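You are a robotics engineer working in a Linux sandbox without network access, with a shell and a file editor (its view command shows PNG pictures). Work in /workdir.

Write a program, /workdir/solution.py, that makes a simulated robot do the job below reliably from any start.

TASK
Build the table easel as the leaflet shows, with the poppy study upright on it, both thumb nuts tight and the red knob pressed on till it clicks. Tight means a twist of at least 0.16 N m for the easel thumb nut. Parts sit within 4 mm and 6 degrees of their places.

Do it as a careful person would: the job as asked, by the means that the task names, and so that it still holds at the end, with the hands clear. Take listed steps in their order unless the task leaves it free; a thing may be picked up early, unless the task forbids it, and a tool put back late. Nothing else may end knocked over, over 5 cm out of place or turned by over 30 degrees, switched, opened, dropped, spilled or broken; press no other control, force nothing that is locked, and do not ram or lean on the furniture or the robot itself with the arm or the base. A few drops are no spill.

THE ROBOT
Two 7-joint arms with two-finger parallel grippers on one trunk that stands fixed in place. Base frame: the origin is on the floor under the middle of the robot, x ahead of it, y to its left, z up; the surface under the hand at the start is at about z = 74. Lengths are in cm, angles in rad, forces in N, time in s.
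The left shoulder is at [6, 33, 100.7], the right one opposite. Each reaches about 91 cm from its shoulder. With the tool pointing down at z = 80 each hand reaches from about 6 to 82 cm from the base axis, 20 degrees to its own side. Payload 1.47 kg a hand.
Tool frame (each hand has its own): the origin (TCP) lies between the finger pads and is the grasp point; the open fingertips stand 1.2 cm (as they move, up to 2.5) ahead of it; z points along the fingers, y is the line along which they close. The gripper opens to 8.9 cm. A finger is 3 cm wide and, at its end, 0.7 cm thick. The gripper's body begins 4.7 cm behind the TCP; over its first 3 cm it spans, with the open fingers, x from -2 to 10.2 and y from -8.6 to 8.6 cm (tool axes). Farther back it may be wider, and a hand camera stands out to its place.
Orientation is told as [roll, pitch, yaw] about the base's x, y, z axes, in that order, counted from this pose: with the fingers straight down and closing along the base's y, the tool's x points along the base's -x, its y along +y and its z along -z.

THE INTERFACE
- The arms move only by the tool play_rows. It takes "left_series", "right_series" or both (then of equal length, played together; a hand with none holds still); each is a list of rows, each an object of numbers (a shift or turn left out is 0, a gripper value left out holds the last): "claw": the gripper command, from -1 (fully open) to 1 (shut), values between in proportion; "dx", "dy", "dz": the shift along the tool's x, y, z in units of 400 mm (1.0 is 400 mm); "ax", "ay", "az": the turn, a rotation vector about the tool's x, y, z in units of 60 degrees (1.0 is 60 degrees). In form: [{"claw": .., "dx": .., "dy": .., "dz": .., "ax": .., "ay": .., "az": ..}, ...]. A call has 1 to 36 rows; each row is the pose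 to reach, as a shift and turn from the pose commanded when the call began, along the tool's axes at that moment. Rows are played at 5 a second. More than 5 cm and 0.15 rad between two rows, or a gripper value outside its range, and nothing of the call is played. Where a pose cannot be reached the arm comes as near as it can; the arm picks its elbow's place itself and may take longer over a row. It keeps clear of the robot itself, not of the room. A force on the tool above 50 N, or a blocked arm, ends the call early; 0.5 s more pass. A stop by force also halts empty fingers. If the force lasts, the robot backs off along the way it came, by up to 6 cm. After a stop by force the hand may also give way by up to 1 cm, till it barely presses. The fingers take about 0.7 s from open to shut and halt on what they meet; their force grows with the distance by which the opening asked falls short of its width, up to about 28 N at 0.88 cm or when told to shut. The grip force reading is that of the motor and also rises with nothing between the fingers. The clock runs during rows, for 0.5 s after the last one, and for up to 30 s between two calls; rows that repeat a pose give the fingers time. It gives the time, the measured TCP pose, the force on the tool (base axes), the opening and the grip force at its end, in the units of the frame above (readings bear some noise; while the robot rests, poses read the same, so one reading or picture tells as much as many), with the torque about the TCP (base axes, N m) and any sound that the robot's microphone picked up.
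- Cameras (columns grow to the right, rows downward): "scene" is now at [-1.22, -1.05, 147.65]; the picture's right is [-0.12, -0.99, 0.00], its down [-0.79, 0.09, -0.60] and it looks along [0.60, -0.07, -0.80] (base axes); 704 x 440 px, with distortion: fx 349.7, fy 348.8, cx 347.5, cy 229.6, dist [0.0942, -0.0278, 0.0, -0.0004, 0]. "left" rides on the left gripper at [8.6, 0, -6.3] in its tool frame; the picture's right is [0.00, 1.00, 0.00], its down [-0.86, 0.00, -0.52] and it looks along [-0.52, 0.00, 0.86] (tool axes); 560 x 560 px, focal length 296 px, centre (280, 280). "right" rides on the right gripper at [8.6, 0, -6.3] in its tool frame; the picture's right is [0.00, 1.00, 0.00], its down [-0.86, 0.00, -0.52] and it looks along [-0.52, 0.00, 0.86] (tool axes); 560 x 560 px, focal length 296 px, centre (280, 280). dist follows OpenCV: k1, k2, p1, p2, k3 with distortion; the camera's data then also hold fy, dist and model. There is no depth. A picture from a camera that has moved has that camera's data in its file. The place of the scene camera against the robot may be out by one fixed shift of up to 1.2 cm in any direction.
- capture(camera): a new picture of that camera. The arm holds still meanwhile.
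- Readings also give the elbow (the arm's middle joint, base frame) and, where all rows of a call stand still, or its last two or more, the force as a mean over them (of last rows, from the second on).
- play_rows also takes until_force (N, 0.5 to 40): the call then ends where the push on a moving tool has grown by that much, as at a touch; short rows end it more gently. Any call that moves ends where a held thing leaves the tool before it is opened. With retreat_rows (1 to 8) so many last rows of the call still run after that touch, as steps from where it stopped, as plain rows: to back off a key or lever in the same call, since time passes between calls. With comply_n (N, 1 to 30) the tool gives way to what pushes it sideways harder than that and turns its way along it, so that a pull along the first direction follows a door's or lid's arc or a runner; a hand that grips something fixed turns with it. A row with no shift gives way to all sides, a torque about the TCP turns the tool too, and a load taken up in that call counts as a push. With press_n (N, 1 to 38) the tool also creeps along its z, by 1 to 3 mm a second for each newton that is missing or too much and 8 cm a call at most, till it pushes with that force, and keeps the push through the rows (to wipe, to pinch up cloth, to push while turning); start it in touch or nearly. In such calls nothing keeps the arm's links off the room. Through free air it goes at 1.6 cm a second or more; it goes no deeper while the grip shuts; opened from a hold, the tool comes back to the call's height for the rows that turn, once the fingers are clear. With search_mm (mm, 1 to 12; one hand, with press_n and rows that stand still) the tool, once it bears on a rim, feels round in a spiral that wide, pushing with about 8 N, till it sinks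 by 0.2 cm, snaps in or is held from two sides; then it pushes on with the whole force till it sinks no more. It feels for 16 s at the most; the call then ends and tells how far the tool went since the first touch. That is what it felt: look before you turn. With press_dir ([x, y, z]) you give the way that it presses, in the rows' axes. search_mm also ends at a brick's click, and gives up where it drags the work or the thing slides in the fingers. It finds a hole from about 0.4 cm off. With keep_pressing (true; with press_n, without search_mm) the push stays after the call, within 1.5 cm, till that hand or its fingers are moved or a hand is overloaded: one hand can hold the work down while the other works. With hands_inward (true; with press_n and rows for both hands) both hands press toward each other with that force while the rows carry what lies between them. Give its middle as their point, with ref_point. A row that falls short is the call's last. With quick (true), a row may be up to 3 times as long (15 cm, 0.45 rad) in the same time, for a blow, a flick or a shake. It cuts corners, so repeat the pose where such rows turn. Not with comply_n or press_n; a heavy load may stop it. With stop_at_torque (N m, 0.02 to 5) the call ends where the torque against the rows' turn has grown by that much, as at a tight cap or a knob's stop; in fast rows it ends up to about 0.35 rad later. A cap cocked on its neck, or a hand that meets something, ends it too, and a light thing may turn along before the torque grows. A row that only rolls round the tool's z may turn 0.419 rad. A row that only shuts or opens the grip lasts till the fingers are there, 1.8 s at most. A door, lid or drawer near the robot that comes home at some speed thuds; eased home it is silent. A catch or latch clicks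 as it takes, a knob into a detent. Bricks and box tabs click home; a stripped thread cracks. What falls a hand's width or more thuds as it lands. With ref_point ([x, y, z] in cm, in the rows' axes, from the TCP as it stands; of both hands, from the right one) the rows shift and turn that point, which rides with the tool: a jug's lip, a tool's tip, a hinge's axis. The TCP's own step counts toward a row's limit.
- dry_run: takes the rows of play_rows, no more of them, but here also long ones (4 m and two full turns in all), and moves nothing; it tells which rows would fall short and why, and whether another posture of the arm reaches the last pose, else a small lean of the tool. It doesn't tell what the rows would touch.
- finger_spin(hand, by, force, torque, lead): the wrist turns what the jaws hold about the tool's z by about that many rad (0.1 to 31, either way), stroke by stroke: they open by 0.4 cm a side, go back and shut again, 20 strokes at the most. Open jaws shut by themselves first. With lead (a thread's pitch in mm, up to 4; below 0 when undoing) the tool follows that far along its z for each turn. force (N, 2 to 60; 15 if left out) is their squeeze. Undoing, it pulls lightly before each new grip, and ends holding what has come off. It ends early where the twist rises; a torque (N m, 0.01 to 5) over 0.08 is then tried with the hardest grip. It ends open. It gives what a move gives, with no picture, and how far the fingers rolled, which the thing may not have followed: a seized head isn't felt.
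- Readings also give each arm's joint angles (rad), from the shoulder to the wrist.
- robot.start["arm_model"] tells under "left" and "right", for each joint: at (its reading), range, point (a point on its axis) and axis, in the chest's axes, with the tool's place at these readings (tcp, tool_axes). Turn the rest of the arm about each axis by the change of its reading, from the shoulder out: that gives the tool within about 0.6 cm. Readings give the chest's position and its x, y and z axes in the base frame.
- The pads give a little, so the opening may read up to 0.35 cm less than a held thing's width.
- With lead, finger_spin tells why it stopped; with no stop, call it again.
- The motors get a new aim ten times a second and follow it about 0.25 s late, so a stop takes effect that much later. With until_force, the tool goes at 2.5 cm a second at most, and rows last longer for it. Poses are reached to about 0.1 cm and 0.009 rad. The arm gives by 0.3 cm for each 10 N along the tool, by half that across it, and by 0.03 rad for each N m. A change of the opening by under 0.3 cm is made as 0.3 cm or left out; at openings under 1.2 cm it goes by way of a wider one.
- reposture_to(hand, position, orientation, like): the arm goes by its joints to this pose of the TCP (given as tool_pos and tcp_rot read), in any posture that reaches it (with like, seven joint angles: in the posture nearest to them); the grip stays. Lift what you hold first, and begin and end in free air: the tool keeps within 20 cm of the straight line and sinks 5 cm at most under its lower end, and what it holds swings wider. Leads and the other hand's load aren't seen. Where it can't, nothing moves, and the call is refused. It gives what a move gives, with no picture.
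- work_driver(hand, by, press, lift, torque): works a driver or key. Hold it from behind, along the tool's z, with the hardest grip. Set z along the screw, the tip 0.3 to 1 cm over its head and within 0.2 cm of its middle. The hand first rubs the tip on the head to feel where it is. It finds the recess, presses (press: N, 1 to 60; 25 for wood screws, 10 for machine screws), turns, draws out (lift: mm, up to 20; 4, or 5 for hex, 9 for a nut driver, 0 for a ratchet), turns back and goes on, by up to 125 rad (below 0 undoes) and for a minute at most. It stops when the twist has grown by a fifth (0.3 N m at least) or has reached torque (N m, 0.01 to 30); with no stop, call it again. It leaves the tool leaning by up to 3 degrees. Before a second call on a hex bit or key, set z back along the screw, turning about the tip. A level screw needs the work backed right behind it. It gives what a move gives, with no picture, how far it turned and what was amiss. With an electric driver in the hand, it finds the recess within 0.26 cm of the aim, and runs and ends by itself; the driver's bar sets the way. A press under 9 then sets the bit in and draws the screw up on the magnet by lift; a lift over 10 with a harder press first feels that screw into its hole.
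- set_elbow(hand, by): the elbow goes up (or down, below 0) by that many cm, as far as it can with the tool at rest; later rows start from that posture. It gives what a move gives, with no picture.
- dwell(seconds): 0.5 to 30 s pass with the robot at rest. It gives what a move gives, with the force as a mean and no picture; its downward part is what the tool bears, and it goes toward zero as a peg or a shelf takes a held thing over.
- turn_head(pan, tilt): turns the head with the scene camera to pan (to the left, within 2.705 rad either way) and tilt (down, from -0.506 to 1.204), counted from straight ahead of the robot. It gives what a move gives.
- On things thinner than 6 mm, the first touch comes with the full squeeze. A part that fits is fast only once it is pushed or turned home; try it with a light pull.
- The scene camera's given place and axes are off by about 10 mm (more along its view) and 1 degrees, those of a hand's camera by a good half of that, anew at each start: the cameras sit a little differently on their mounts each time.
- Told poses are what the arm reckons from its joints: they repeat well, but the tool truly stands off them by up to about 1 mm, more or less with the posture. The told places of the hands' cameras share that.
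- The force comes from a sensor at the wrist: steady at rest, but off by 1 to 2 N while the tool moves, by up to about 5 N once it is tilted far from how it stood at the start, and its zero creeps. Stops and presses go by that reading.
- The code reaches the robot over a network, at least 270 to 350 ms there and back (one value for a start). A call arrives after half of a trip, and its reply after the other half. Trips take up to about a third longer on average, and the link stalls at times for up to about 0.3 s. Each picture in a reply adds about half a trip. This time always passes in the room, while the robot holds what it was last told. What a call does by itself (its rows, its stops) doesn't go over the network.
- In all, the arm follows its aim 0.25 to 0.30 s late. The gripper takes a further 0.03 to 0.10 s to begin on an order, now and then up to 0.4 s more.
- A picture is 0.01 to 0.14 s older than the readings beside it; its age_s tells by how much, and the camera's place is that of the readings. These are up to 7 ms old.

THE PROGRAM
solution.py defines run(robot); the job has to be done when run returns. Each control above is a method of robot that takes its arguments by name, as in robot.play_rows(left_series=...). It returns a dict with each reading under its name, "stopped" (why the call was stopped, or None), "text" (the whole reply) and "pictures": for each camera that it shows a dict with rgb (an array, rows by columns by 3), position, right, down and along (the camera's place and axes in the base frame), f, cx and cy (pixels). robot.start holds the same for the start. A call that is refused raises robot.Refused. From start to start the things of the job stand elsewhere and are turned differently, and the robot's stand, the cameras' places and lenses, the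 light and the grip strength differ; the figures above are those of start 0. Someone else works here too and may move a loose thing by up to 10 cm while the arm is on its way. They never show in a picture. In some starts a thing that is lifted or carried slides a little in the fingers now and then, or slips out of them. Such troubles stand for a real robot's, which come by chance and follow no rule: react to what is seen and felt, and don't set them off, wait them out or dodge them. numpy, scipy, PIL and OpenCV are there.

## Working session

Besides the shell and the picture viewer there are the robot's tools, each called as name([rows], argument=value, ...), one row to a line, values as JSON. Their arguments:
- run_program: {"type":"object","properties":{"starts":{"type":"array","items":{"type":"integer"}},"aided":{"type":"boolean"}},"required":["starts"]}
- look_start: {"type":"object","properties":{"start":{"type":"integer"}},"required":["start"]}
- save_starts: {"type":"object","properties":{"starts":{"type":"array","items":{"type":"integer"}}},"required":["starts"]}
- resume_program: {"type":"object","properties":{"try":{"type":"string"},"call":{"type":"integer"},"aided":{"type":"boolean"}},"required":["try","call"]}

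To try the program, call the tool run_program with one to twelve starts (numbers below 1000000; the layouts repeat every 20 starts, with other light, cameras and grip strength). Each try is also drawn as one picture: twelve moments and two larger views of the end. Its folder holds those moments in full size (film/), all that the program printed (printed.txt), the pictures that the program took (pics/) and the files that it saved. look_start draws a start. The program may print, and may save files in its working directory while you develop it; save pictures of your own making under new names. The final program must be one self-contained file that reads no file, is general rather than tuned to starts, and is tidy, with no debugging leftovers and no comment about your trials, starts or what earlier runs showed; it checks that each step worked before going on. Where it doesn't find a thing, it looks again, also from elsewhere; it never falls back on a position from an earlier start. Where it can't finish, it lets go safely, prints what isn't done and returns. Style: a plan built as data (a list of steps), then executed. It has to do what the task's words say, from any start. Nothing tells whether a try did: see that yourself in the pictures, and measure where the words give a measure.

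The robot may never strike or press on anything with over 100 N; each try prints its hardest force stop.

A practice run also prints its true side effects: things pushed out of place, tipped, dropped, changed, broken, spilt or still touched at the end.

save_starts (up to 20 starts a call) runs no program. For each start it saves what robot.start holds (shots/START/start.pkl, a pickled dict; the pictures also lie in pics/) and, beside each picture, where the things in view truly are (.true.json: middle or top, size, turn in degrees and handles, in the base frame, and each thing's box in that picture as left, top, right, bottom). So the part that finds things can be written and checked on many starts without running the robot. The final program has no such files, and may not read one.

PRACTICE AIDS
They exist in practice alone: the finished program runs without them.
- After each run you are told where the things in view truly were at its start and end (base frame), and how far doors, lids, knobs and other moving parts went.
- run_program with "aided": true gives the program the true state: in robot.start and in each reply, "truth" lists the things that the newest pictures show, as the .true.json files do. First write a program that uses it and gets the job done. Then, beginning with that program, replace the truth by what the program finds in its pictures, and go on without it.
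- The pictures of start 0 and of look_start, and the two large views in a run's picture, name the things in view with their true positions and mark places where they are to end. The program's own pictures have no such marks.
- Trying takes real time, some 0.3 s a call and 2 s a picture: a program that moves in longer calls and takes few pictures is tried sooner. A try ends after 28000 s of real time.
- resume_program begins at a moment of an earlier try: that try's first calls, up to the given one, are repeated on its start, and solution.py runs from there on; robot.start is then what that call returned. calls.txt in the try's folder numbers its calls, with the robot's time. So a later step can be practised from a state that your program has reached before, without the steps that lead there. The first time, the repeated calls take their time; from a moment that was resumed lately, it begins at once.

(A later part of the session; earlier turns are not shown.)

```bash
cd /workdir; cat src/i_handle.py; cat devrun.py mk.py fake.py dev.py logger.py
```

```text
# ---------------------------------------------------------------------------- handling parts

class Handler(Mover):
    """Finds loose parts, takes them up and sets them down."""
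    LIFT = 8 * Z

    def look(self, *arms):
        return [arm.capture(self.other(arm)) for arm in arms]

    def overview(self, arm, spots):
        """Pictures straight down, or nearly so, from camera positions with the hand's yaw and lean."""
        views = []
        for position, yaw, lean in spots:
            T = pose(axes=DOWN) @ turn(Z, yaw) @ turn(Y, lean)
            tools = np.array([shift(*(position - (T @ CAMERA)[:3, 3]))
                              @ T @ turn(Z, slack) for slack in (0, 0.4, -0.4)])
            q, costs = self.postures(arm, tools, self.obstacles(arm))
            best = np.argmin(costs + (0, 1, 1))
            if costs[best] < np.inf:
                self.travel(arm, tools[best], q[best])
                views += self.look(arm)
        return views

    def survey(self, aside=0.0):
        """Pictures of the whole table from both hands."""
        views = []
        for arm, y, side in zip(self.arms, (14, -30), (1, -1)):
            views += self.overview(arm, [((31, y + aside, 116), 0, 0.25),
                                         ((44, y - aside, 116), side * PI / 2, 0.25),
                                         ((60, y + aside, 116), PI, 0.54)])
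        return views

    def views_round(self, point, height=32):
        """Pictures of a place on the table from three sides."""
        arm = self.arms[bool(point[1] < -4)]
        out = (point - arm.linkage.shoulder) * (1, 1, 0)
        middle = arm.linkage.shoulder * (1, 1, 0) + unit(out) * np.clip(np.linalg.norm(out), 32, 58)
        bearing = -np.arctan2(out[1], out[0])
        spots = []
        for swing, lean in ((PI, 0.54), (PI / 2, 0.3), (-PI / 2, 0.3)):
            side = (pose(axes=DOWN) @ turn(Z, bearing + swing))[:3, 0]
            spots.append((middle + (TABLE + height) * Z + side * (0.54 - lean) * height,
                          bearing + swing, lean))
        return self.overview(arm, spots)

    def take_stock(self):
        """Calibrates the cameras and finds everything, looking again for what is missing."""
        scene, views = self.scene, []
        for aside in (0, 9, -9):
            views += self.survey(aside)
            if not scene.base.guess and scene.calibrate(views):
                for arm in self.arms[::-1]:
                    x, y = scene.base.T[:2, 3]
                    views += self.overview(arm, [((min(x - 3, 62), y, 106), PI, 0.54)])
                scene.calibrate(views)
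            if scene.base.guess:
                scene.chart_table(views)
                scene.take_stock(views)
                scene.refine(views)
                scene.chart_table(views)
            LOG("missing", [t.kind.name for t in scene.things if not t.guess])
            if len(scene.known()) == len(scene.things):
                return
        raise Trouble("not found: " + ", ".join(t.kind.name for t in scene.things if not t.guess))

    def relocate(self, thing, near):
        """Looks for a thing that is not where it was thought to be."""
        thing.guess, thing.carrier, views = None, None, []
        for more in (lambda: self.views_round(near), self.survey, lambda: self.survey(9)):
            views += more()
            if self.scene.find(thing, views, ways=None):
                LOG("found again:", thing.kind.name, thing.T[:3, 3])
                return
        raise Trouble(f"the {thing.kind.name} cannot be found")

    def picks(self, thing, wishes):
        """Stances for taking a thing where it is."""
        parts = [thing.T @ T for T in thing.kind.turns]
        return self.stances(wishes, parts, self.LIFT, [thing])

    def sight(self, arm, thing):
        """Measures a loose thing from where the hand stands; tells whether it is there."""
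        guess, before, views = thing.guess, thing.guess.T, self.look(arm)
        for wide in (1.5, 4):
            guess.T = before
            if self.scene.measure(views, [thing], wide)[0] > 0.55:
                return True
        guess.T = before
        return False

    def grasp(self, thing, stance):
        """Closes the hand on a thing. If a look shows it elsewhere, it is only found again."""
        arm, grip = stance.arm, stance.grip
        LOG("grasp", thing.kind.name, arm.side, thing.kind.grips.index(grip), round(stance.cost, 2), stance.T[:3, 3])
        self.travel(arm, stance.hover, stance.q, stance.sweep())
        if not self.sight(arm, thing):
            self.relocate(thing, thing.T[:3, 3])
            return False
        part = thing.T @ thing.kind.turns[stance.tag]
        if thing.kind.axis is not None:
            part = pose(part[:3, 3], aligned(stance.T @ inv(grip.T), part, thing.kind.axis))
        goal = part @ grip.T
        LOG("off by", gap(goal, stance.T))
        if (gap(goal, stance.T) > np.array([1.0, 0.2])).any():
            return False
        sides = hand_boxes(grip.width + 2 * grip.play + 2).at(along(goal, self.LIFT, [0.35, 0.6]))
        above = pose(self.LIFT * (1 if sides.touch(self.scene.boxes([thing]), 0.5) else 0.6)) @ goal
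        arm.move(above, opening=grip.width + 2 * grip.play)
        if not arm.move(goal, step=0.5, until_force=5):
            arm.move(above)
            raise Trouble(f"the fingers met something on their way to the {thing.kind.name}")
        arm.set_fingers(0)
        if not -0.5 < arm.opening - grip.width < 0.3:
            self.let_go(arm, grip)
            raise Trouble(f"the fingers did not close on the {thing.kind.name}")
        pads = shift(0, 0, finger_reach(grip.width) - 0.7)
        thing.set(inv(arm.tool) @ part, arm, pads)
        arm.load, arm.grip = thing, grip
        return True

    def take(self, thing, stance):
        """Grasps and lifts a thing, and sees how it sits in the fingers."""
        if not self.grasp(thing, stance):
            return False
        arm = stance.arm
        arm.move(pose(Z) @ arm.aim, pose(self.LIFT) @ arm.aim)
        self.check_load(arm)
        return True

    def check_load(self, arm, *others):
        """Measures the held thing anew, with any things that it is to meet."""
        thing = arm.load
        if arm.opening < arm.grip.width - 0.6:
            raise Trouble(f"the {thing.kind.name} is no longer in the fingers")
        views = self.look(arm, self.other(arm)) if others else self.look(arm)
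        before, results = thing.guess.T, []
        for wide in (1, 3, 7):
            thing.guess.T = before
            results.append((self.scene.measure(views, [thing, *others], wide)[0] - 0.02 * wide,
                            thing.guess.T))
            if results[-1][0] > 0.62:
                break
        thing.guess.T = max(results, key=lambda result: result[0])[1]
        LOG("in hand", to_twist(inv(thing.guess.nominal) @ thing.guess.T))

    def held(self, arm):
        """The grip that the hand has on its load, as last seen."""
        return Grip(inv(arm.load.local), arm.grip.width, 0, arm.grip.play)

    def let_go(self, arm, grip):
        arm.load = None
        arm.set_fingers(min(grip.width + 2 * grip.play, WIDE_OPEN))
        self.withdraw(arm, 1.5)

    def set_down(self, arm, stance):
        """Carries the load to a stance over the table and leaves it there."""
        thing = arm.load
        self.travel(arm, stance.hover, stance.q, stance.sweep())
        part = stance.T @ inv(stance.grip.T)
        self.check_load(arm)
        goal = part @ inv(thing.local)
        arm.move(pose(2 * Z) @ goal, pose(0.8 * Z) @ goal, step=2.5)
        arm.move(pose(-0.3 * Z) @ goal, step=0.12, until_force=2.5)
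        thing.set(part)
        self.let_go(arm, arm.grip)

    def spots(self, thing, keep_out):
        """Free places on the table for a thing, the likeliest to serve first."""
        scene, kind = self.scene, thing.kind
        x, y = np.mgrid[scene.near_edge + 4:72:3, -54:34:3].reshape(2, -1)
        points = np.column_stack([x, y, np.full(len(x), TABLE)])
        reach = np.min([np.linalg.norm((points - arm.linkage.shoulder)[:, :2], axis=1)
                        for arm in self.arms], 0)
        cost = 0.03 * np.linalg.norm(points - thing.T[:3, 3], axis=1) + ((reach - 46) / 14) ** 2
        yaws = np.arange(12) * PI / 6 if kind.axis is not Z else [0]
        poses = np.array([pose(p) @ turn(Z, yaw) @ kind.rests[0] for p in points for yaw in yaws])
        boxes = kind.shape.body.at(poses)
        gaps = np.minimum(boxes.clearance(scene.boxes([thing])), boxes.clearance(keep_out) + 1.5)
        cells = np.clip(Chart.cells(boxes.grown(0.8).corners()), 0, np.array(Chart.SIZE) - 1)
        gaps[~ndimage.binary_erosion(scene.bare, iterations=5)[cells[..., 0], cells[..., 1]].all(1)] = 0
        gaps = gaps.reshape(len(poses), -1).min(1)
        cost = np.repeat(cost, len(yaws)) + 0.5 * (3 - gaps) + self.random.uniform(0, 0.6, len(poses))
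        order = np.argsort(cost)
        return poses[order[gaps[order] > 1.5]]

    def putting(self, thing, nows, laters, keep_out):
        """A stance for setting a thing down with one of the wishes in nows (with their costs),
        such that one of those in laters can take it up again."""
        spots, turns = self.spots(thing, keep_out), thing.kind.turns
        size = 24 if len(turns) < 8 else 4
        for first in range(0, min(len(spots), 8 * size), size):
            parts = [T @ spin for T in spots[first:first + size] for spin in turns]
            again = {}
            for s in self.stances(laters, parts, self.LIFT, [thing])[::-1]:
                again[s.tag // len(turns)] = s.cost + laters[s.arm, s.grip]
            parts = [T for k, T in enumerate(parts) if k // len(turns) in again]
            options = [(s.cost + nows[s.arm, s.grip] + again[sorted(again)[s.tag // len(turns)]], s)
                       for s in (self.stances(nows, parts, self.LIFT, [thing]) if parts else [])]
            if options:
                return min(options, key=lambda option: option[0])[1]
        raise Trouble(f"there is no free place for the {thing.kind.name}")

    def set_aside(self, arm, laters, keep_out):
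        self.set_down(arm, self.putting(arm.load, {(arm, self.held(arm)): 0}, laters, keep_out))

    def shift_thing(self, thing, laters, keep_out):
        """Moves a loose thing to a place from which one of the wishes in laters can take it."""
        for _ in range(3):
            picks = {}
            for s in self.picks(thing, list(itertools.product(self.arms, thing.kind.grips)))[::-1]:
                picks[s.arm, s.grip] = s
            if not picks:
                raise Trouble(f"no hand can get at the {thing.kind.name}")
            nows = {wish: s.cost for wish, s in sorted(picks.items(), key=lambda p: p[1].cost)[:6]}
            put = self.putting(thing, nows, laters, keep_out)
            if self.take(thing, picks[put.arm, put.grip]):
                part = put.T @ inv(put.grip.T)
                found = self.stances([(put.arm, self.held(put.arm))], [part], self.LIFT, [thing])
                if found:
                    self.set_down(put.arm, found[0])
                else:
                    self.set_aside(put.arm, laters, keep_out)
                return
        raise Trouble(f"the {thing.kind.name} could not be taken up")

    def handy(self, kind):
        """The wishes with which a kind of part is usually built in."""
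        return {(arm, grip): grip.cost for arm in self.arms for grip in kind.grips if grip.cost < 0.5}

    def clear(self, boxes, keep_out):
        """Moves the loose parts that lie within the boxes to places outside keep_out."""
        for thing in self.scene.loose():
            if thing.shape.hull.at(thing.T).touch(boxes):
                LOG("clearing", thing.kind.name)
                self.shift_thing(thing, self.handy(thing.kind), keep_out + boxes)


# development harness, appended to the sources by mk.py
import pickle, time, traceback, os
_F = open("dbg.txt", "w"); _ROBOT = [None]; _N = [0]
def _fmt(x):
    if isinstance(x, np.ndarray): return np.array2string(x, precision=3, suppress_small=True, max_line_width=300).replace("\n", "")
    if isinstance(x, (float, np.floating)): return f"{x:.3f}"
    if isinstance(x, (tuple, list)): return "[" + " ".join(map(_fmt, x)) + "]"
    return str(x)
def LOG(*a):
    r = _ROBOT[0]; _F.write(f"{r.n:4d} {r.t:6.1f} " + " ".join(map(_fmt, a)) + "\n"); _F.flush()
def SHOW(views, sightings):
    _N[0] += 1
    out = []
    for v in views:
        out.append((v.call, [(s.linearise([])[0].astype('f4'), s.miss.astype('f4'), s.trust.astype('f4')) for s in sightings if s.view is v and len(s)]))
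    with open("show.pkl", "ab") as f: pickle.dump((_N[0], out), f)
    return f"#{_N[0]}"
_capture = Arm.capture
def _cap(self, other):
    v = _capture(self, other); v.call = _ROBOT[0].n; return v
Arm.capture = _cap
def save_state(b, name):
    sc = b.scene; ref = lambda c: None if c is None else ('base' if c is sc.base else c.side)
    st = dict(things=[(ref(t.carrier), None if t.guess is None else (t.guess.T, t.guess.nominal), t.offset, t.seat) for t in sc.things],
              top=sc.top, bare=sc.bare, edge=sc.near_edge, site=b.site, built={k: sc.things.index(t) for k, t in b.built.items()},
              mounts=[a.mount.T for a in b.arms], model={k: _START[k] for k in ("arm_model", "chest position", "chest axes")},
              pos=[_ROBOT[0].last[s + "_tool_pos"] for s in ("left", "right")], call=_ROBOT[0].n)
    pickle.dump(st, open(f"state_{name.replace(' ', '_')}.pkl", "wb")); LOG("STATE", name)
def load_state(b, st):
    sc = b.scene
    for t, (c, g, o, seat) in zip(sc.things, st["things"]):
        t.carrier = sc.base if c == 'base' else None; t.offset = o; t.seat = seat
        if g is not None: t.guess = Guess(g[1]); t.guess.T = g[0]
    sc.top, sc.bare, sc.near_edge, b.site = st["top"], st["bare"], st["edge"], st["site"]
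    b.built = {k: sc.things[i] for k, i in st["built"].items()}
    for a, T in zip(b.arms, st["mounts"]): a.mount.T = T
def run(robot):
    global _START
    robot = _ROBOT[0] = Logged(robot); st = None
    if RESUME:
        st = pickle.load(open(RESUME, "rb")); robot.start = {**st["model"], **robot.start}; robot.n = st["call"]
    _START = robot.start
    b = Builder(robot); done = None
    try:
        if st: load_state(b, st)
        else: b.take_stock(); save_state(b, "stock")
        for step in PLAN:
            if step.name in b.built: continue
            LOG("==== STEP", step.name)
            b.do(step); done = step.name; save_state(b, step.name)
            if step.name == UNTIL: break
    except Trouble as e:
        LOG("TROUBLE", traceback.format_exc()); print("trouble:", e)
    except Exception as e:
        LOG("CRASH", traceback.format_exc()); print("crash:", repr(e))
    print("done up to", done, "t", robot.t, "wall", round(time.time() - robot.t0))
"""mk.py [until] [resume state]: writes the development solution.py"""
import sys, dev
until=sys.argv[1] if len(sys.argv)>1 else ''; res=sys.argv[2] if len(sys.argv)>2 else ''
extra=open(sys.argv[3]).read() if len(sys.argv)>3 else ''
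open('/workdir/solution.py','w').write(dev.source()+open('logger.py').read()+open('devrun.py').read()+f'UNTIL={until!r}\nRESUME={res and "/workdir/"+res!r}\n'+extra)
"""plans whole jobs against a kinematic stand-in for the robot, without pictures"""
from dev import *
import traceback
VERB=[0]; T0=[0.]
def LOG(*a):
    if VERB[0]>1 or VERB[0] and a[0] in('grasp','clearing','relay','base track','drag','seating','viewpoints','viewpoint failed:','====','retire'): print('   ',round(T0[0]),*[np.round(x,2).tolist() if isinstance(x,(float,np.ndarray,np.floating)) else x for x in a])
def SHOW(*a): return ''
exec(compile(source(),'all.py','exec')); open('all.py','w').write(source())
class Fake:
    class Refused(Exception): pass
    def __init__(s,start):
        s.start=start; s.state={k:v for k,v in start.items() if k not in('pictures','text')}; s.state['stopped']=None; s.state['text']=''; s.t=0; s.L={k:Linkage(start,k) for k in('left','right')}; s.short=0
    def put(s,side,T,q):
        s.state[side+'_tool_pos']=T[:3,3].copy(); s.state[side+'_tcp_rot']=Rotation.from_matrix(T[:3,:3]@DOWN).as_euler('xyz'); s.state[side+'_joint angles']=q; T0[0]=s.t; return dict(s.state)
    def reposture_to(s,hand,position,orientation,like):
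        s.t+=1.1+seconds(np.array(like),np.array(s.state[hand+'_joint angles']))
        return s.put(hand,pose(position,Rotation.from_euler('xyz',orientation).as_matrix()@DOWN),np.array(like))
    def play_rows(s,until_force=None,**k):
        side='left' if 'left_series' in k else 'right'; arm=s.b.arms[side=='right']; q=arm.joints[None]; rows=k[side+'_series']; s.t+=1+.2*len(rows)
        for r in rows:
            T=arm.aim@from_twist(np.array([r[c] for c in('dx','dy','dz','ax','ay','az')])*np.repeat([40,PI/3],3)); q,ok=s.L[side].follow(q,T[None])
            if not ok[0]: s.short+=1; print('      row falls short',side,T[:3,3].round(1),q.round(2)); break
        if 'claw' in r: s.state[side+'_opening']=max(4.45*(1-r['claw']),s.width if r['claw']>.99 else 0)
        return s.put(side,T,q[0])
    def finger_spin(s,hand,**k): s.t+=40; return dict(s.state,stopped='tight')
class FB(Builder):
    def look(s,*arms): s.robot.t+=.4*len(arms); return []
    def grasp(s,thing,stance): s.robot.width=stance.grip.width; return super().grasp(thing,stance)
def job(n):
    r=Fake(load(n)); b=r.b=FB(r); b.robot=r; sc=b.scene; sc.measure=lambda views,things,wide=1:[1]*len(things)
    M,th,sc.bare,sc.top,sc.near_edge=pickle.load(open(f'v/scene{n}.pkl','rb'))
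    for t,(name,T) in zip(sc.things,th): assert t.kind.name==name; t.set(T)
    sc.base.guess=Guess(sc.base.T); sc.base.offset=SAME
    t0=time.time(); events=[]
    sh=b.shift_thing
    def shift_thing(thing,*a): events.append(thing.kind.name); return sh(thing,*a)
    b.shift_thing=shift_thing
    dr=b.drag
    def drag(track): events.append('DRAG'); return dr(track)
    b.drag=drag
    try:
        for step in PLAN: LOG('====',step.name); b.do(step)
        res='ok'
    except Trouble as e:
        res=f'{step.name}: {e}'
        if VERB[0]: traceback.print_exc(limit=-3)
    print(n,res,'| site',np.round(b.site,2) if b.site is not None else None,'t',round(r.t),'cpu',round(time.time()-t0),'short',r.short,events,flush=True)
    return b
if __name__=='__main__':
    a=sys.argv[1:]; VERB[0]=a.count('-v'); a=[int(x) for x in a if x!='-v']
    for n in a or [n for n in range(20) if os.path.exists(f'v/scene{n}.pkl')]: b=job(n)
"""development helpers (not part of the solution)"""
import glob,pickle,json,sys,os,time
import numpy as np, cv2
from geo import load, loadpic
def source(parts=None):
    return ''.join(open(f).read() for f in sorted(glob.glob('/workdir/src/[a-y]_*.py')) if parts is None or os.path.basename(f)[0] in parts)
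def overlay(sightings,scale=2,crop=None,view=None,gamma=0.8):
    v=view or sightings[0].view
    im=cv2.resize(v.rgb[:,:,::-1],None,fx=scale,fy=scale,interpolation=cv2.INTER_CUBIC); im=(255*(im/255.)**gamma).astype(np.uint8).copy()
    allp=[]
    for s in sightings:
        if s.view is not v or not len(s): continue
        px,n,_=s.linearise([]); allp.append(px)
        for p,m,t in zip(px,s.miss,s.trust):
            c=(0,255,0) if abs(m)<1.2 and t>0.3 else (0,0,255)
            cv2.circle(im,tuple(np.round(((p+.5)*scale-.5)*16).astype(int)),14,c,-1,cv2.LINE_AA,4)
    if crop is True and allp:
        a=np.vstack(allp); lo=np.maximum(a.min(0)-15,0); hi=a.max(0)+15; crop=(lo[0],hi[0],lo[1],hi[1])
    if crop is not None and crop is not True:
        x0,x1,y0,y1=[int(k*scale) for k in crop]; im=im[y0:y1,x0:x1]
    return im
def tile(ims,out,width=2000,labels=None):
    rows=[];cur=[];w=0
    for k,i in enumerate(ims):
        if labels is not None:
            i=i.copy(); cv2.putText(i,str(labels[k]),(3,14),0,0.5,(0,0,0),3); cv2.putText(i,str(labels[k]),(3,14),0,0.5,(0,255,255),1)
        if cur and w+i.shape[1]>width: rows.append(cur);cur=[];w=0
        cur.append(i);w+=i.shape[1]+3
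    rows.append(cur); R=[]
    for r in rows:
        h=max(i.shape[0] for i in r); R.append(np.hstack([np.pad(i,((0,h-i.shape[0]+3),(0,3),(0,0))) for i in r]))
    w=max(r.shape[1] for r in R); cv2.imwrite(out,np.vstack([np.pad(r,((0,0),(0,w-r.shape[1]),(0,0))) for r in R]))
np.set_printoptions(precision=3,suppress=True,linewidth=200)
def log(d):
    f=open(d+'/log.pkl','rb'); o=[]
    while 1:
        try: o.append(pickle.load(f))
        except (EOFError,pickle.UnpicklingError): break
    files=sorted((g for g in glob.glob(d+'/pics/*.png') if int(os.path.basename(g).split('_')[0])>0),key=lambda g:int(os.path.basename(g).split('_')[0]))
    caps=[e for e in o if e[1]=='capture' and isinstance(e[3],dict)]
    for e,g in zip(caps,files): e[3]['file']=g
    return o
def picture(d,entry):
    n,name,k,o=entry; side=k['camera']; assert side in o['file']; p=dict(o['pictures'][side]); p['rgb']=cv2.imread(o['file'])[:,:,::-1].copy(); return p
import pickle, time, os
class Logged:
    """development only: records every call"""
    def __init__(s, robot):
        s.r = robot; s.start = robot.start; s.Refused = robot.Refused; s.n = 0; s.t = robot.start.get("time_s", 0); s.t0 = time.time()
        s.last = robot.start; s.f = open("log.pkl", "wb"); s.put("start", {}, robot.start)
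    def put(s, name, k, o):
        if isinstance(o, dict):
            o = dict(o); o["pictures"] = {c: {a: b for a, b in p.items() if a != "rgb"} for c, p in (o.get("pictures") or {}).items()}
        pickle.dump((s.n, name, k, o), s.f); s.f.flush()
    def __getattr__(s, name):
        f = getattr(s.r, name)
        def g(**k):
            s.n += 1
            try: o = f(**k)
            except s.Refused as e:
                s.put(name, k, str(e)); raise
            s.t = o.get("time_s", s.t); s.put(name, k, o)
            if "left_tool_pos" in o: s.last = o
            return o
        return g
```

```bash
cd /workdir; cat src/j_build.py
```

```text
# ---------------------------------------------------------------------------- the plan

@dataclass(eq=False)
class Step:
    """One step of the leaflet.

    seat: the part's pose on the base. approach: where it comes from, in the base's axes.
    gates: the holes or posts that it meets on the way, each as a list of (point on the part,
    name of an earlier step, point on that step's part). way: its direction of travel, in its own
    axes. finish: the Builder method that brings it home from the last gate.
    """
    name: str
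    kind: str
    seat: np.ndarray = None
    approach: tuple = ()
    gates: tuple = ()
    finish: str = "bottom_out"
    way: tuple = (0, 0, -1)
    drop: float = 0.0


FOOT = 0.6    # height of the uprights' and the mast's feet in the base
O = (0, 0, 0)
SIDES = (("right", 7.5), ("left", -7.5))
PLAN = [
    Step("base", "base"),
    *(Step(f"{side} upright", "upright", shift(x, 2, FOOT), (0, 0, 5.2),
           [[(O, "base", (x, 2, 2.8))]]) for side, x in SIDES),
    *(Step(f"{side} brace", "brace", shift(x, 4.825, 0.8), (0, 1.8, 5),
           [[((0, 0.225, 0), "base", (x, 5.05, 2.8))]]) for side, x in SIDES),
    *(Step(f"{side} pin", "pin", shift(x, 2, FOOT + 5.6), (0, -6.4, 0),
           [[((0, 2.6, 0), f"{side} upright", (0, -0.8, 5.6))]], "slide_home", (0, 1, 0))
      for side, x in SIDES),
    Step("ledge", "ledge", shift(0, 1.05, FOOT + 6), (0, 0, 16),
         [[((x, 0.95, 0), f"{side} upright", (0, 0, 17.3)) for side, x in SIDES]]),
    Step("mast", "mast", shift(0, 2, FOOT), (0, 0, 10.7),
         [[(O, "ledge", (0, 0.95, 1.4))], [(O, "base", (0, 2, 2.8))]]),
    Step("cross rail", "rail", shift(0, 2, FOOT + 17.3), (0, 0, 9.3),
         [[(O, "mast", (0, 0, 23.6))],
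          [((x, 0, 0), f"{side} upright", (0, 0, 19.7)) for side, x in SIDES]]),
    *(Step(f"{side} washer", "washer", shift(x, 2, FOOT + 18.5), (0, 0, 4),
           [[(O, f"{side} upright", (0, 0, 19.7))]], drop=0.35) for side, x in SIDES),
    *(Step(f"{side} thumb nut", "nut", shift(x, 2, FOOT + 18.8), (0, 0, 4),
           [[(O, f"{side} upright", (0, 0, 19.7))]], "screw_down") for side, x in SIDES),
    Step("poppy study", "study", shift(0, -0.62, FOOT + 7.42) @ turn(X, -0.08), (0, -2, 4),
         [[(O, "ledge", (0, -1.65, 2.2))]]),
    Step("top clamp", "clamp", shift(0, 1.5, FOOT + 20.5), (0, 0, 6.2),
         [[((0, 0.5, 0.6), "mast", (0, 0, 23.6))]]),
    Step("red knob", "knob", shift(0, 2, FOOT + 23.6), (0, 0, 3.6),
         [[(O, "mast", (0, 0, 24.4))]], "click_on"),
    Step("water pot", "pot", shift(-7, -5, 0.8), (0, -1, 5), [[(O, "base", (-7, -5, 2.8))]]),
    Step("brush beaker", "beaker", shift(7, -5, 0.8), (0, -1, 5), [[(O, "base", (7, -5, 2.8))]]),
]


# ---------------------------------------------------------------------------- building

def flat(x, y, yaw):
    return shift(x, y, TABLE) @ turn(Z, yaw)


class Builder(Handler):
    """Carries out the steps of the plan."""
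    WORK_ROOM = Boxes.of(((-16, -20, 0), (16, 14, 9)))
    STANDOFF = 0.45

    def __init__(self, robot):
        super().__init__(robot, Scene())
        self.built = {}
        self.site = None

    # ---- the base is turned side-on to the robot, so that one hand has each of its faces

    def base_tracks(self):
        """Ways for the base to a place that suits the hands, as rows of (x, y, yaw), with costs."""
        T = self.scene.base.T
        start, share = np.r_[T[:2, 3], yaw_of(T)], np.linspace(0, 1, 9)[1:, None]
        goals = [self.site] if self.site is not None else itertools.product(
            np.arange(44, 60, 2.5), np.arange(-16, 6, 3.0), (-0.3, -0.15, 0, 0.15, 0.3))
        for goal in map(np.array, goals):
            ease = (((goal - (51, -6, 0)) / (6, 7, 0.25)) ** 2).sum()
            for dx, dy, turned in [(None, None, 0.5)] + list(
                    itertools.product((-8, -4), (-4, 0, 4), (0, 0.3))) + [(0, 5, 0), (0, -5, 0)]:
                via = (start + goal) / 2 if dx is None else start + (dx, dy, turned * (goal - start)[2])
                length = np.linalg.norm((via - start)[:2]) + np.linalg.norm((goal - via)[:2])
                yield (ease + 0.05 * length + 0.3 * (dx is not None),
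                       np.vstack([start + share * (via - start), via + share * (goal - via)]))

    def plan_base(self):
        """The way for the base that disturbs the fewest parts and no fixture."""
        scene, base = self.scene, self.scene.base
        costs, tracks = map(np.array, zip(*self.base_tracks()))
        poses = np.tile(SAME, (tracks[..., 0].size, 1, 1))
        poses[:, :3, :3] = Rotation.from_rotvec(tracks[..., 2].reshape(-1, 1) * Z).as_matrix()
        poses[:, :3, 3] = np.column_stack([tracks[..., :2].reshape(-1, 2), [TABLE] * len(poses)])
        swept = base.shape.hull.at(poses)
        around = self.WORK_ROOM.at(poses.reshape(len(tracks), -1, 4, 4)[:, -1])
        for thing in scene.known([base]):
            boxes = thing.shape.body.at(thing.T)
            now = base.shape.hull.at(base.T).clearance(boxes)[0]
            gaps = swept.clearance(boxes, 2).reshape(len(tracks), -1)
            movable = thing in scene.loose() and thing.kind.name not in ("study", "pin", "washer")
            costs += (gaps.min(1) < min(1.0, now - 0.2)) * (3 if movable else 100)
            if thing.kind.name in ("study", "leaflet"):
                costs += np.maximum(-around.clearance(boxes, 0), 0) ** 2
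        costs += 100 * ((swept.middle - swept.extent())[:, 0].reshape(len(tracks), -1)[:, -1]
                        < scene.near_edge + 0.5)
        LOG("base track", costs.min(), tracks[costs.argmin()][[7, 15]])
        if costs.min() > 100:
            raise Trouble("there is no room to turn the base")
        self.site = tracks[costs.argmin(), -1]
        return [flat(*row) for row in tracks[costs.argmin()]]

    def drag(self, track):
        """Drags the base along as much of the track as one grip allows."""
        base, options = self.scene.base, []
        obstacles = self.scene.room() + self.scene.boxes([base])
        for stance in self.picks(base, list(itertools.product(self.arms, base.kind.grips))):
            linkage, tools = stance.arm.linkage, np.array(track) @ stance.grip.T
            hand = hand_boxes(stance.grip.width + 2 * stance.grip.play)
            gaps = hand.at(tools).clearance(obstacles).reshape(len(tools), -1).min(1)
            q, count = linkage.follow(stance.q[None], stance.T[None])[0], 0
            for tool, room in zip(tools, gaps):
                q, reached = linkage.follow(q, tool[None], 5)
                if (not reached[0] or room < 0.4 or linkage.strain(q)[0][0] > 2
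                        or linkage.links(q).touch(obstacles, 1.5)):
                    break
                count += 1
            options.append((stance.cost - 5 * count / len(track), count, stance))
        _, count, stance = min([o for o in options if o[1]] or [(0, 0, None)], key=lambda o: o[0])
        if not count:
            raise Trouble("no hand can get at the base")
        arm = stance.arm
        swept = hand_boxes(WIDE_OPEN).at(np.array(track[:count]) @ stance.grip.T)
        if self.other(arm).boxes().touch(swept.grown(12)):
            self.retire(self.other(arm))
        if self.grasp(base, stance):
            LOG("drag", count, "of", len(track))
            try:
                lifted = [pose(0.12 * Z) @ T @ inv(base.local) for T in track[:count]]
                arm.play(arm.path(pose(0.12 * Z) @ arm.aim, *lifted, step=1.8)
                         + [pose(-0.12 * Z) @ lifted[-1]])
            finally:
                base.set(SAME, pivot=SAME)
                T = arm.tool @ inv(stance.grip.T)
                base.guess = Guess(flat(*T[:2, 3], yaw_of(T)))
                self.let_go(arm, stance.grip)
            arm.move(pose(self.LIFT / 2) @ arm.aim)
            self.spread(arm)
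            if not self.sight(arm, base):
                self.relocate(base, base.T[:3, 3])

    def place_base(self):
        base = self.scene.base
        for _ in range(7):
            if self.site is not None and (gap(base.T, flat(*self.site)) < np.array([1.2, 0.08])).all():
                base.seat, self.built["base"] = SAME, base
                return
            track = self.plan_base()
            swept = base.shape.hull.at(np.array([base.T] + track))
            self.clear(base.shape.hull.grown(0.75).at(np.array(track)),
                       swept.grown(2) + self.WORK_ROOM.at(track[-1]))
            self.drag(track)
        raise Trouble("the base could not be turned")

    # ---- fetching a part

    def seatings(self, step, wishes, without):
        """Stances for putting a part in its place."""
        base, turns = self.scene.base.T, KINDS[step.kind].turns
        seat = base @ step.seat @ pose(-step.drop * np.array(step.way))
        return self.stances(wishes, [seat @ T for T in turns], base[:3, :3] @ step.approach, without)

    def fetch(self, step):
        """Gets the step's part into a hand so that it can be put in place; gives that stance."""
        scene, kind = self.scene, KINDS[step.kind]
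        wishes = [(arm, grip) for arm in self.arms for grip in kind.grips if grip.cost < 5]
        keep_out = self.WORK_ROOM.at(scene.base.T)
        for _ in range(6):
            for thing in scene.every(kind.name):
                if not thing.guess:
                    self.relocate(thing, scene.base.T[:3, 3])
            things = [t for t in scene.loose() if t.kind is kind]
            finals = {(s.arm, s.grip): s.cost for s in self.seatings(step, wishes, things[:1] if len(things) == 1 else [])[::-1]}
            if not finals:
                blocked = self.seatings(step, wishes, scene.loose())
                if not blocked:
                    raise Trouble("no hand reaches the place")
                self.clear(blocked[0].sweep().grown(1.2), keep_out)
                continue
            options = [(s.cost + finals[s.arm, s.grip], thing, s)
                       for thing in things for s in self.picks(thing, finals)]
            if not options:
                LOG("relay", kind.name)
                self.shift_thing(things[0], finals, keep_out)
                continue
            _, thing, pick = min(options, key=lambda option: option[0])
            if self.take(thing, pick):
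                found = self.seatings(step, [(pick.arm, self.held(pick.arm))], [thing])
                if found:
                    return found[0]
                self.set_aside(pick.arm, finals, keep_out)
        raise Trouble(f"no {kind.name} could be taken up in a way that serves")

    # ---- putting it in

    def gate_pose(self, step, gate):
        """The pose in which the part just meets a gate."""
        hosts = [self.built[name] for _, name, _ in gate]
        own = np.array([point for point, _, _ in gate], float)
        theirs = np.array([moved(host.T, point) for host, (_, _, point) in zip(hosts, gate)])
        if len(gate) == 1:
            axes = (hosts[0].T @ inv(hosts[0].seat) @ step.seat)[:3, :3]
        else:
            axes = (self.scene.base.T @ step.seat)[:3, :3]
            across = (theirs[0] - theirs[1]) @ axes
            axes = axes @ turn(Z, np.arctan2(across[1], across[0]))[:3, :3]
        return pose(theirs.mean(0) - axes @ own.mean(0), axes)

    def hosts(self, gate):
        return list({self.built[name]: None for name in [n for _, n, _ in gate] + ["base"]})

    def blindness(self, tools, subjects, points, way):
        """How far, in cm, cameras on hands at these poses leave the part's place against its
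        hosts in doubt, across its way. Subjects are (shape, pose), the part first."""
        fixed = Boxes.join(shape.core.at(T) for shape, T in subjects) + self.scene.boxes(
            [arm.load for arm in self.arms], "core")
        hands = Boxes.join(hand_boxes(opening).at(tool)[:-3] for tool, opening in tools)
        total = np.tile(np.eye(3) / 0.3 ** 2, (len(points), 1, 1))
        for tool, _ in tools:
            camera = tool @ CAMERA
            eye, known = camera[:3, 3], np.tile(np.eye(3), (2, len(points), 1, 1))
            for k, (shape, T) in enumerate(subjects):
                edge, tangents = shape.outline(moved(inv(T), eye), 0.03)
                edge, tangents = moved(T, edge), tangents @ T[:3, :3].T
                local = moved(inv(camera), edge)
                keep = (abs(local[:, :2]).max(1) < 0.85 * local[:, 2]) & ~(fixed + hands).hide(edge, eye)
                pull = unit(np.cross(tangents, edge - eye)) * 500 / np.linalg.norm(local, axis=1)[:, None]
                near = keep / (1 + (np.linalg.norm(edge - points[:, None], axis=2) / 3.5) ** 2)
                known[min(k, 1)] += np.einsum("pn,ni,nj->pij", near, pull, pull)
            total += np.linalg.inv(np.linalg.inv(known).sum(0))
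        across = np.eye(3) - 0.9 * np.outer(way, way)
        return np.sqrt(np.einsum("ij,pji->p", across, np.linalg.inv(total)).max())

    def watch(self, step, gate, stance):
        """Brings the free hand's camera to where it best sees the part meet the gate."""
        arm, watcher = stance.arm, self.other(stance.arm)
        meeting = self.gate_pose(step, gate)
        way = meeting[:3, :3] @ step.way
        part = pose(-self.STANDOFF * way) @ meeting
        holder = part @ arm.load.kind.turns[stance.tag] @ inv(arm.load.local)
        points = moved(meeting, [point for point, _, _ in gate])
        subjects = [(arm.load.shape, part)] + [(host.shape, host.T) for host in self.hosts(gate)]
        taken = stance.sweep() + arm.boxes() + arm.load.shape.hull.at(part)
        spread = np.ptp(points, axis=0).max()

        def flaw(tool):
            return 40 * self.blindness([(holder, arm.opening), (tool, WIDE_OPEN)], subjects, points, way)

        if not self.take_viewpoint(watcher, points.mean(0), taken, flaw,
                                   reach=(14 + spread / 4, 24 + spread / 4)):
            raise Trouble("the free hand finds no place to watch from")

    def line_up(self, step, gate, stance):
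        """Brings the part to just before a gate, by sight."""
        arm, thing = stance.arm, stance.arm.load
        own = [point for point, _, _ in gate]
        for attempt in range(5):
            self.check_load(arm, *self.hosts(gate))
            wanted = self.gate_pose(step, gate) @ pose(-self.STANDOFF * np.array(step.way))
            now = thing.T @ inv(thing.kind.turns[stance.tag])
            off = moved(inv(wanted) @ now, own) - own
            ahead = (off @ step.way).mean()
            aside = np.linalg.norm(np.cross(off, step.way), axis=1).max()
            LOG("line up", off.round(3).tolist(), to_twist(inv(wanted) @ now)[3:])
            if aside < 0.03 + 0.015 * attempt and abs(ahead) < 0.25 and gap(wanted, now)[1] < 0.025:
                break
            goal = wanted @ inv(now) @ arm.tool
            way = wanted[:3, :3] @ step.way
            detour = [pose(way * max(ahead, -2.5)) @ goal] if ahead < -1.5 else []
            arm.move(*detour, goal, step=1.2)
            ahead = 0
        return wanted[:3, :3] @ step.way, self.STANDOFF - ahead

    def push(self, arm, way, distance, force, step=0.1):
        """Moves along a way until the push grows by force; gives how far the tool went."""
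        start = arm.tool[:3, 3]
        arm.move(pose(distance * way) @ arm.aim, step=step, until_force=force)
        LOG("pushed", round((arm.tool[:3, 3] - start) @ way, 2), "of", round(distance, 2))
        return (arm.tool[:3, 3] - start) @ way

    def enter(self, step, gate, stance):
        """Gets the part into a gate; gives the way and how deep it went."""
        arm = stance.arm
        for attempt in range(4):
            way, before = self.line_up(step, gate, stance)
            depth = self.push(arm, way, before + 0.5, 3) - before
            if depth > 0.3:
                return way, depth
            arm.move(pose(-(depth + self.STANDOFF) * way) @ arm.aim)
        raise Trouble(f"the {step.kind} does not go in")

    def remaining(self, step, gate):
        """How far the part travels from a gate to its seat."""
        point, name, host_point = gate[0]
        way = step.seat[:3, :3] @ step.way
        return (moved(step.seat, point) - moved(self.built[name].seat, host_point)) @ way

    def bottom_out(self, step, stance):
        gate = step.gates[-1]
        way, depth = self.enter(step, gate, stance)
        left = self.remaining(step, gate) - step.drop - depth
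        if left > 0.9:
            left -= self.push(stance.arm, way, left - 0.5, 7, step=0.4)
        left -= self.push(stance.arm, way, left + 0.4, 4)
        LOG("left", left)
        if left > 0.35:
            raise Trouble(f"the {step.kind} is stuck on its way")

    def slide_home(self, step, stance):
        gate = step.gates[-1]
        way, depth = self.enter(step, gate, stance)
        left = self.remaining(step, gate) - depth
        if left - self.push(stance.arm, way, left, 4, step=0.25) > 0.25:
            raise Trouble(f"the {step.kind} is stuck on its way")

    def screw_down(self, step, stance):
        arm = stance.arm
        way, before = self.line_up(step, step.gates[-1], stance)
        self.push(arm, way, before + 0.5, 3)
        for _ in range(5):
            arm.command("finger_spin", hand=arm.side, by=25, lead=1.0, torque=0.22)
            arm.aim = arm.tool
            LOG(arm.reply["text"][:400], arm.tool[:3, 3], {k: v for k, v in arm.reply.items() if not k.startswith(("left", "right", "chest", "text", "pict", "truth"))})
            if arm.reply["stopped"]:
                break

    def click_on(self, step, stance):
        arm = stance.arm
        way, before = self.line_up(step, step.gates[-1], stance)
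        self.push(arm, way, before + 2.0, 30)
        LOG(arm.reply["text"][:400], arm.tool[:3, 3], {k: v for k, v in arm.reply.items() if not k.startswith(("left", "right", "chest", "text", "pict", "truth"))})

    def put_in(self, step):
        stance = self.fetch(step)
        arm, thing = stance.arm, stance.arm.load
        LOG("seating", arm.side, round(stance.cost, 2))
        self.travel(arm, stance.hover, stance.q, stance.sweep())
        for gate in step.gates:
            self.watch(step, gate, stance)
            if gate is not step.gates[-1]:
                self.enter(step, gate, stance)
        getattr(self, step.finish)(step, stance)
        thing.seat = step.seat
        thing.set(step.seat, self.scene.base, step.seat)
        self.built[step.name] = thing
        self.let_go(arm, arm.grip)
        self.spread(arm)
        self.scene.measure(self.look(*self.arms), [thing, self.scene.base], 2)
        LOG("seated", step.name, to_twist(inv(step.seat) @ thing.local))

    def do(self, step):
        if step.kind == "base":
            self.place_base()
        else:
            self.put_in(step)
```

View /workdir/start0/pics/000_scene.png

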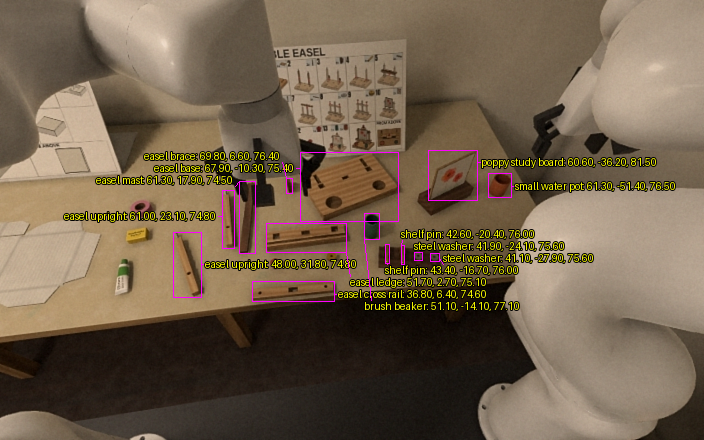

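```bash
cd /workdir; python3 mk.py "left upright"; python3 -c "import ast;ast.parse(open('solution.py').read())"; (python3 fake.py > v/fake_all.txt 2>&1 &)
```

```text
(no output)
```

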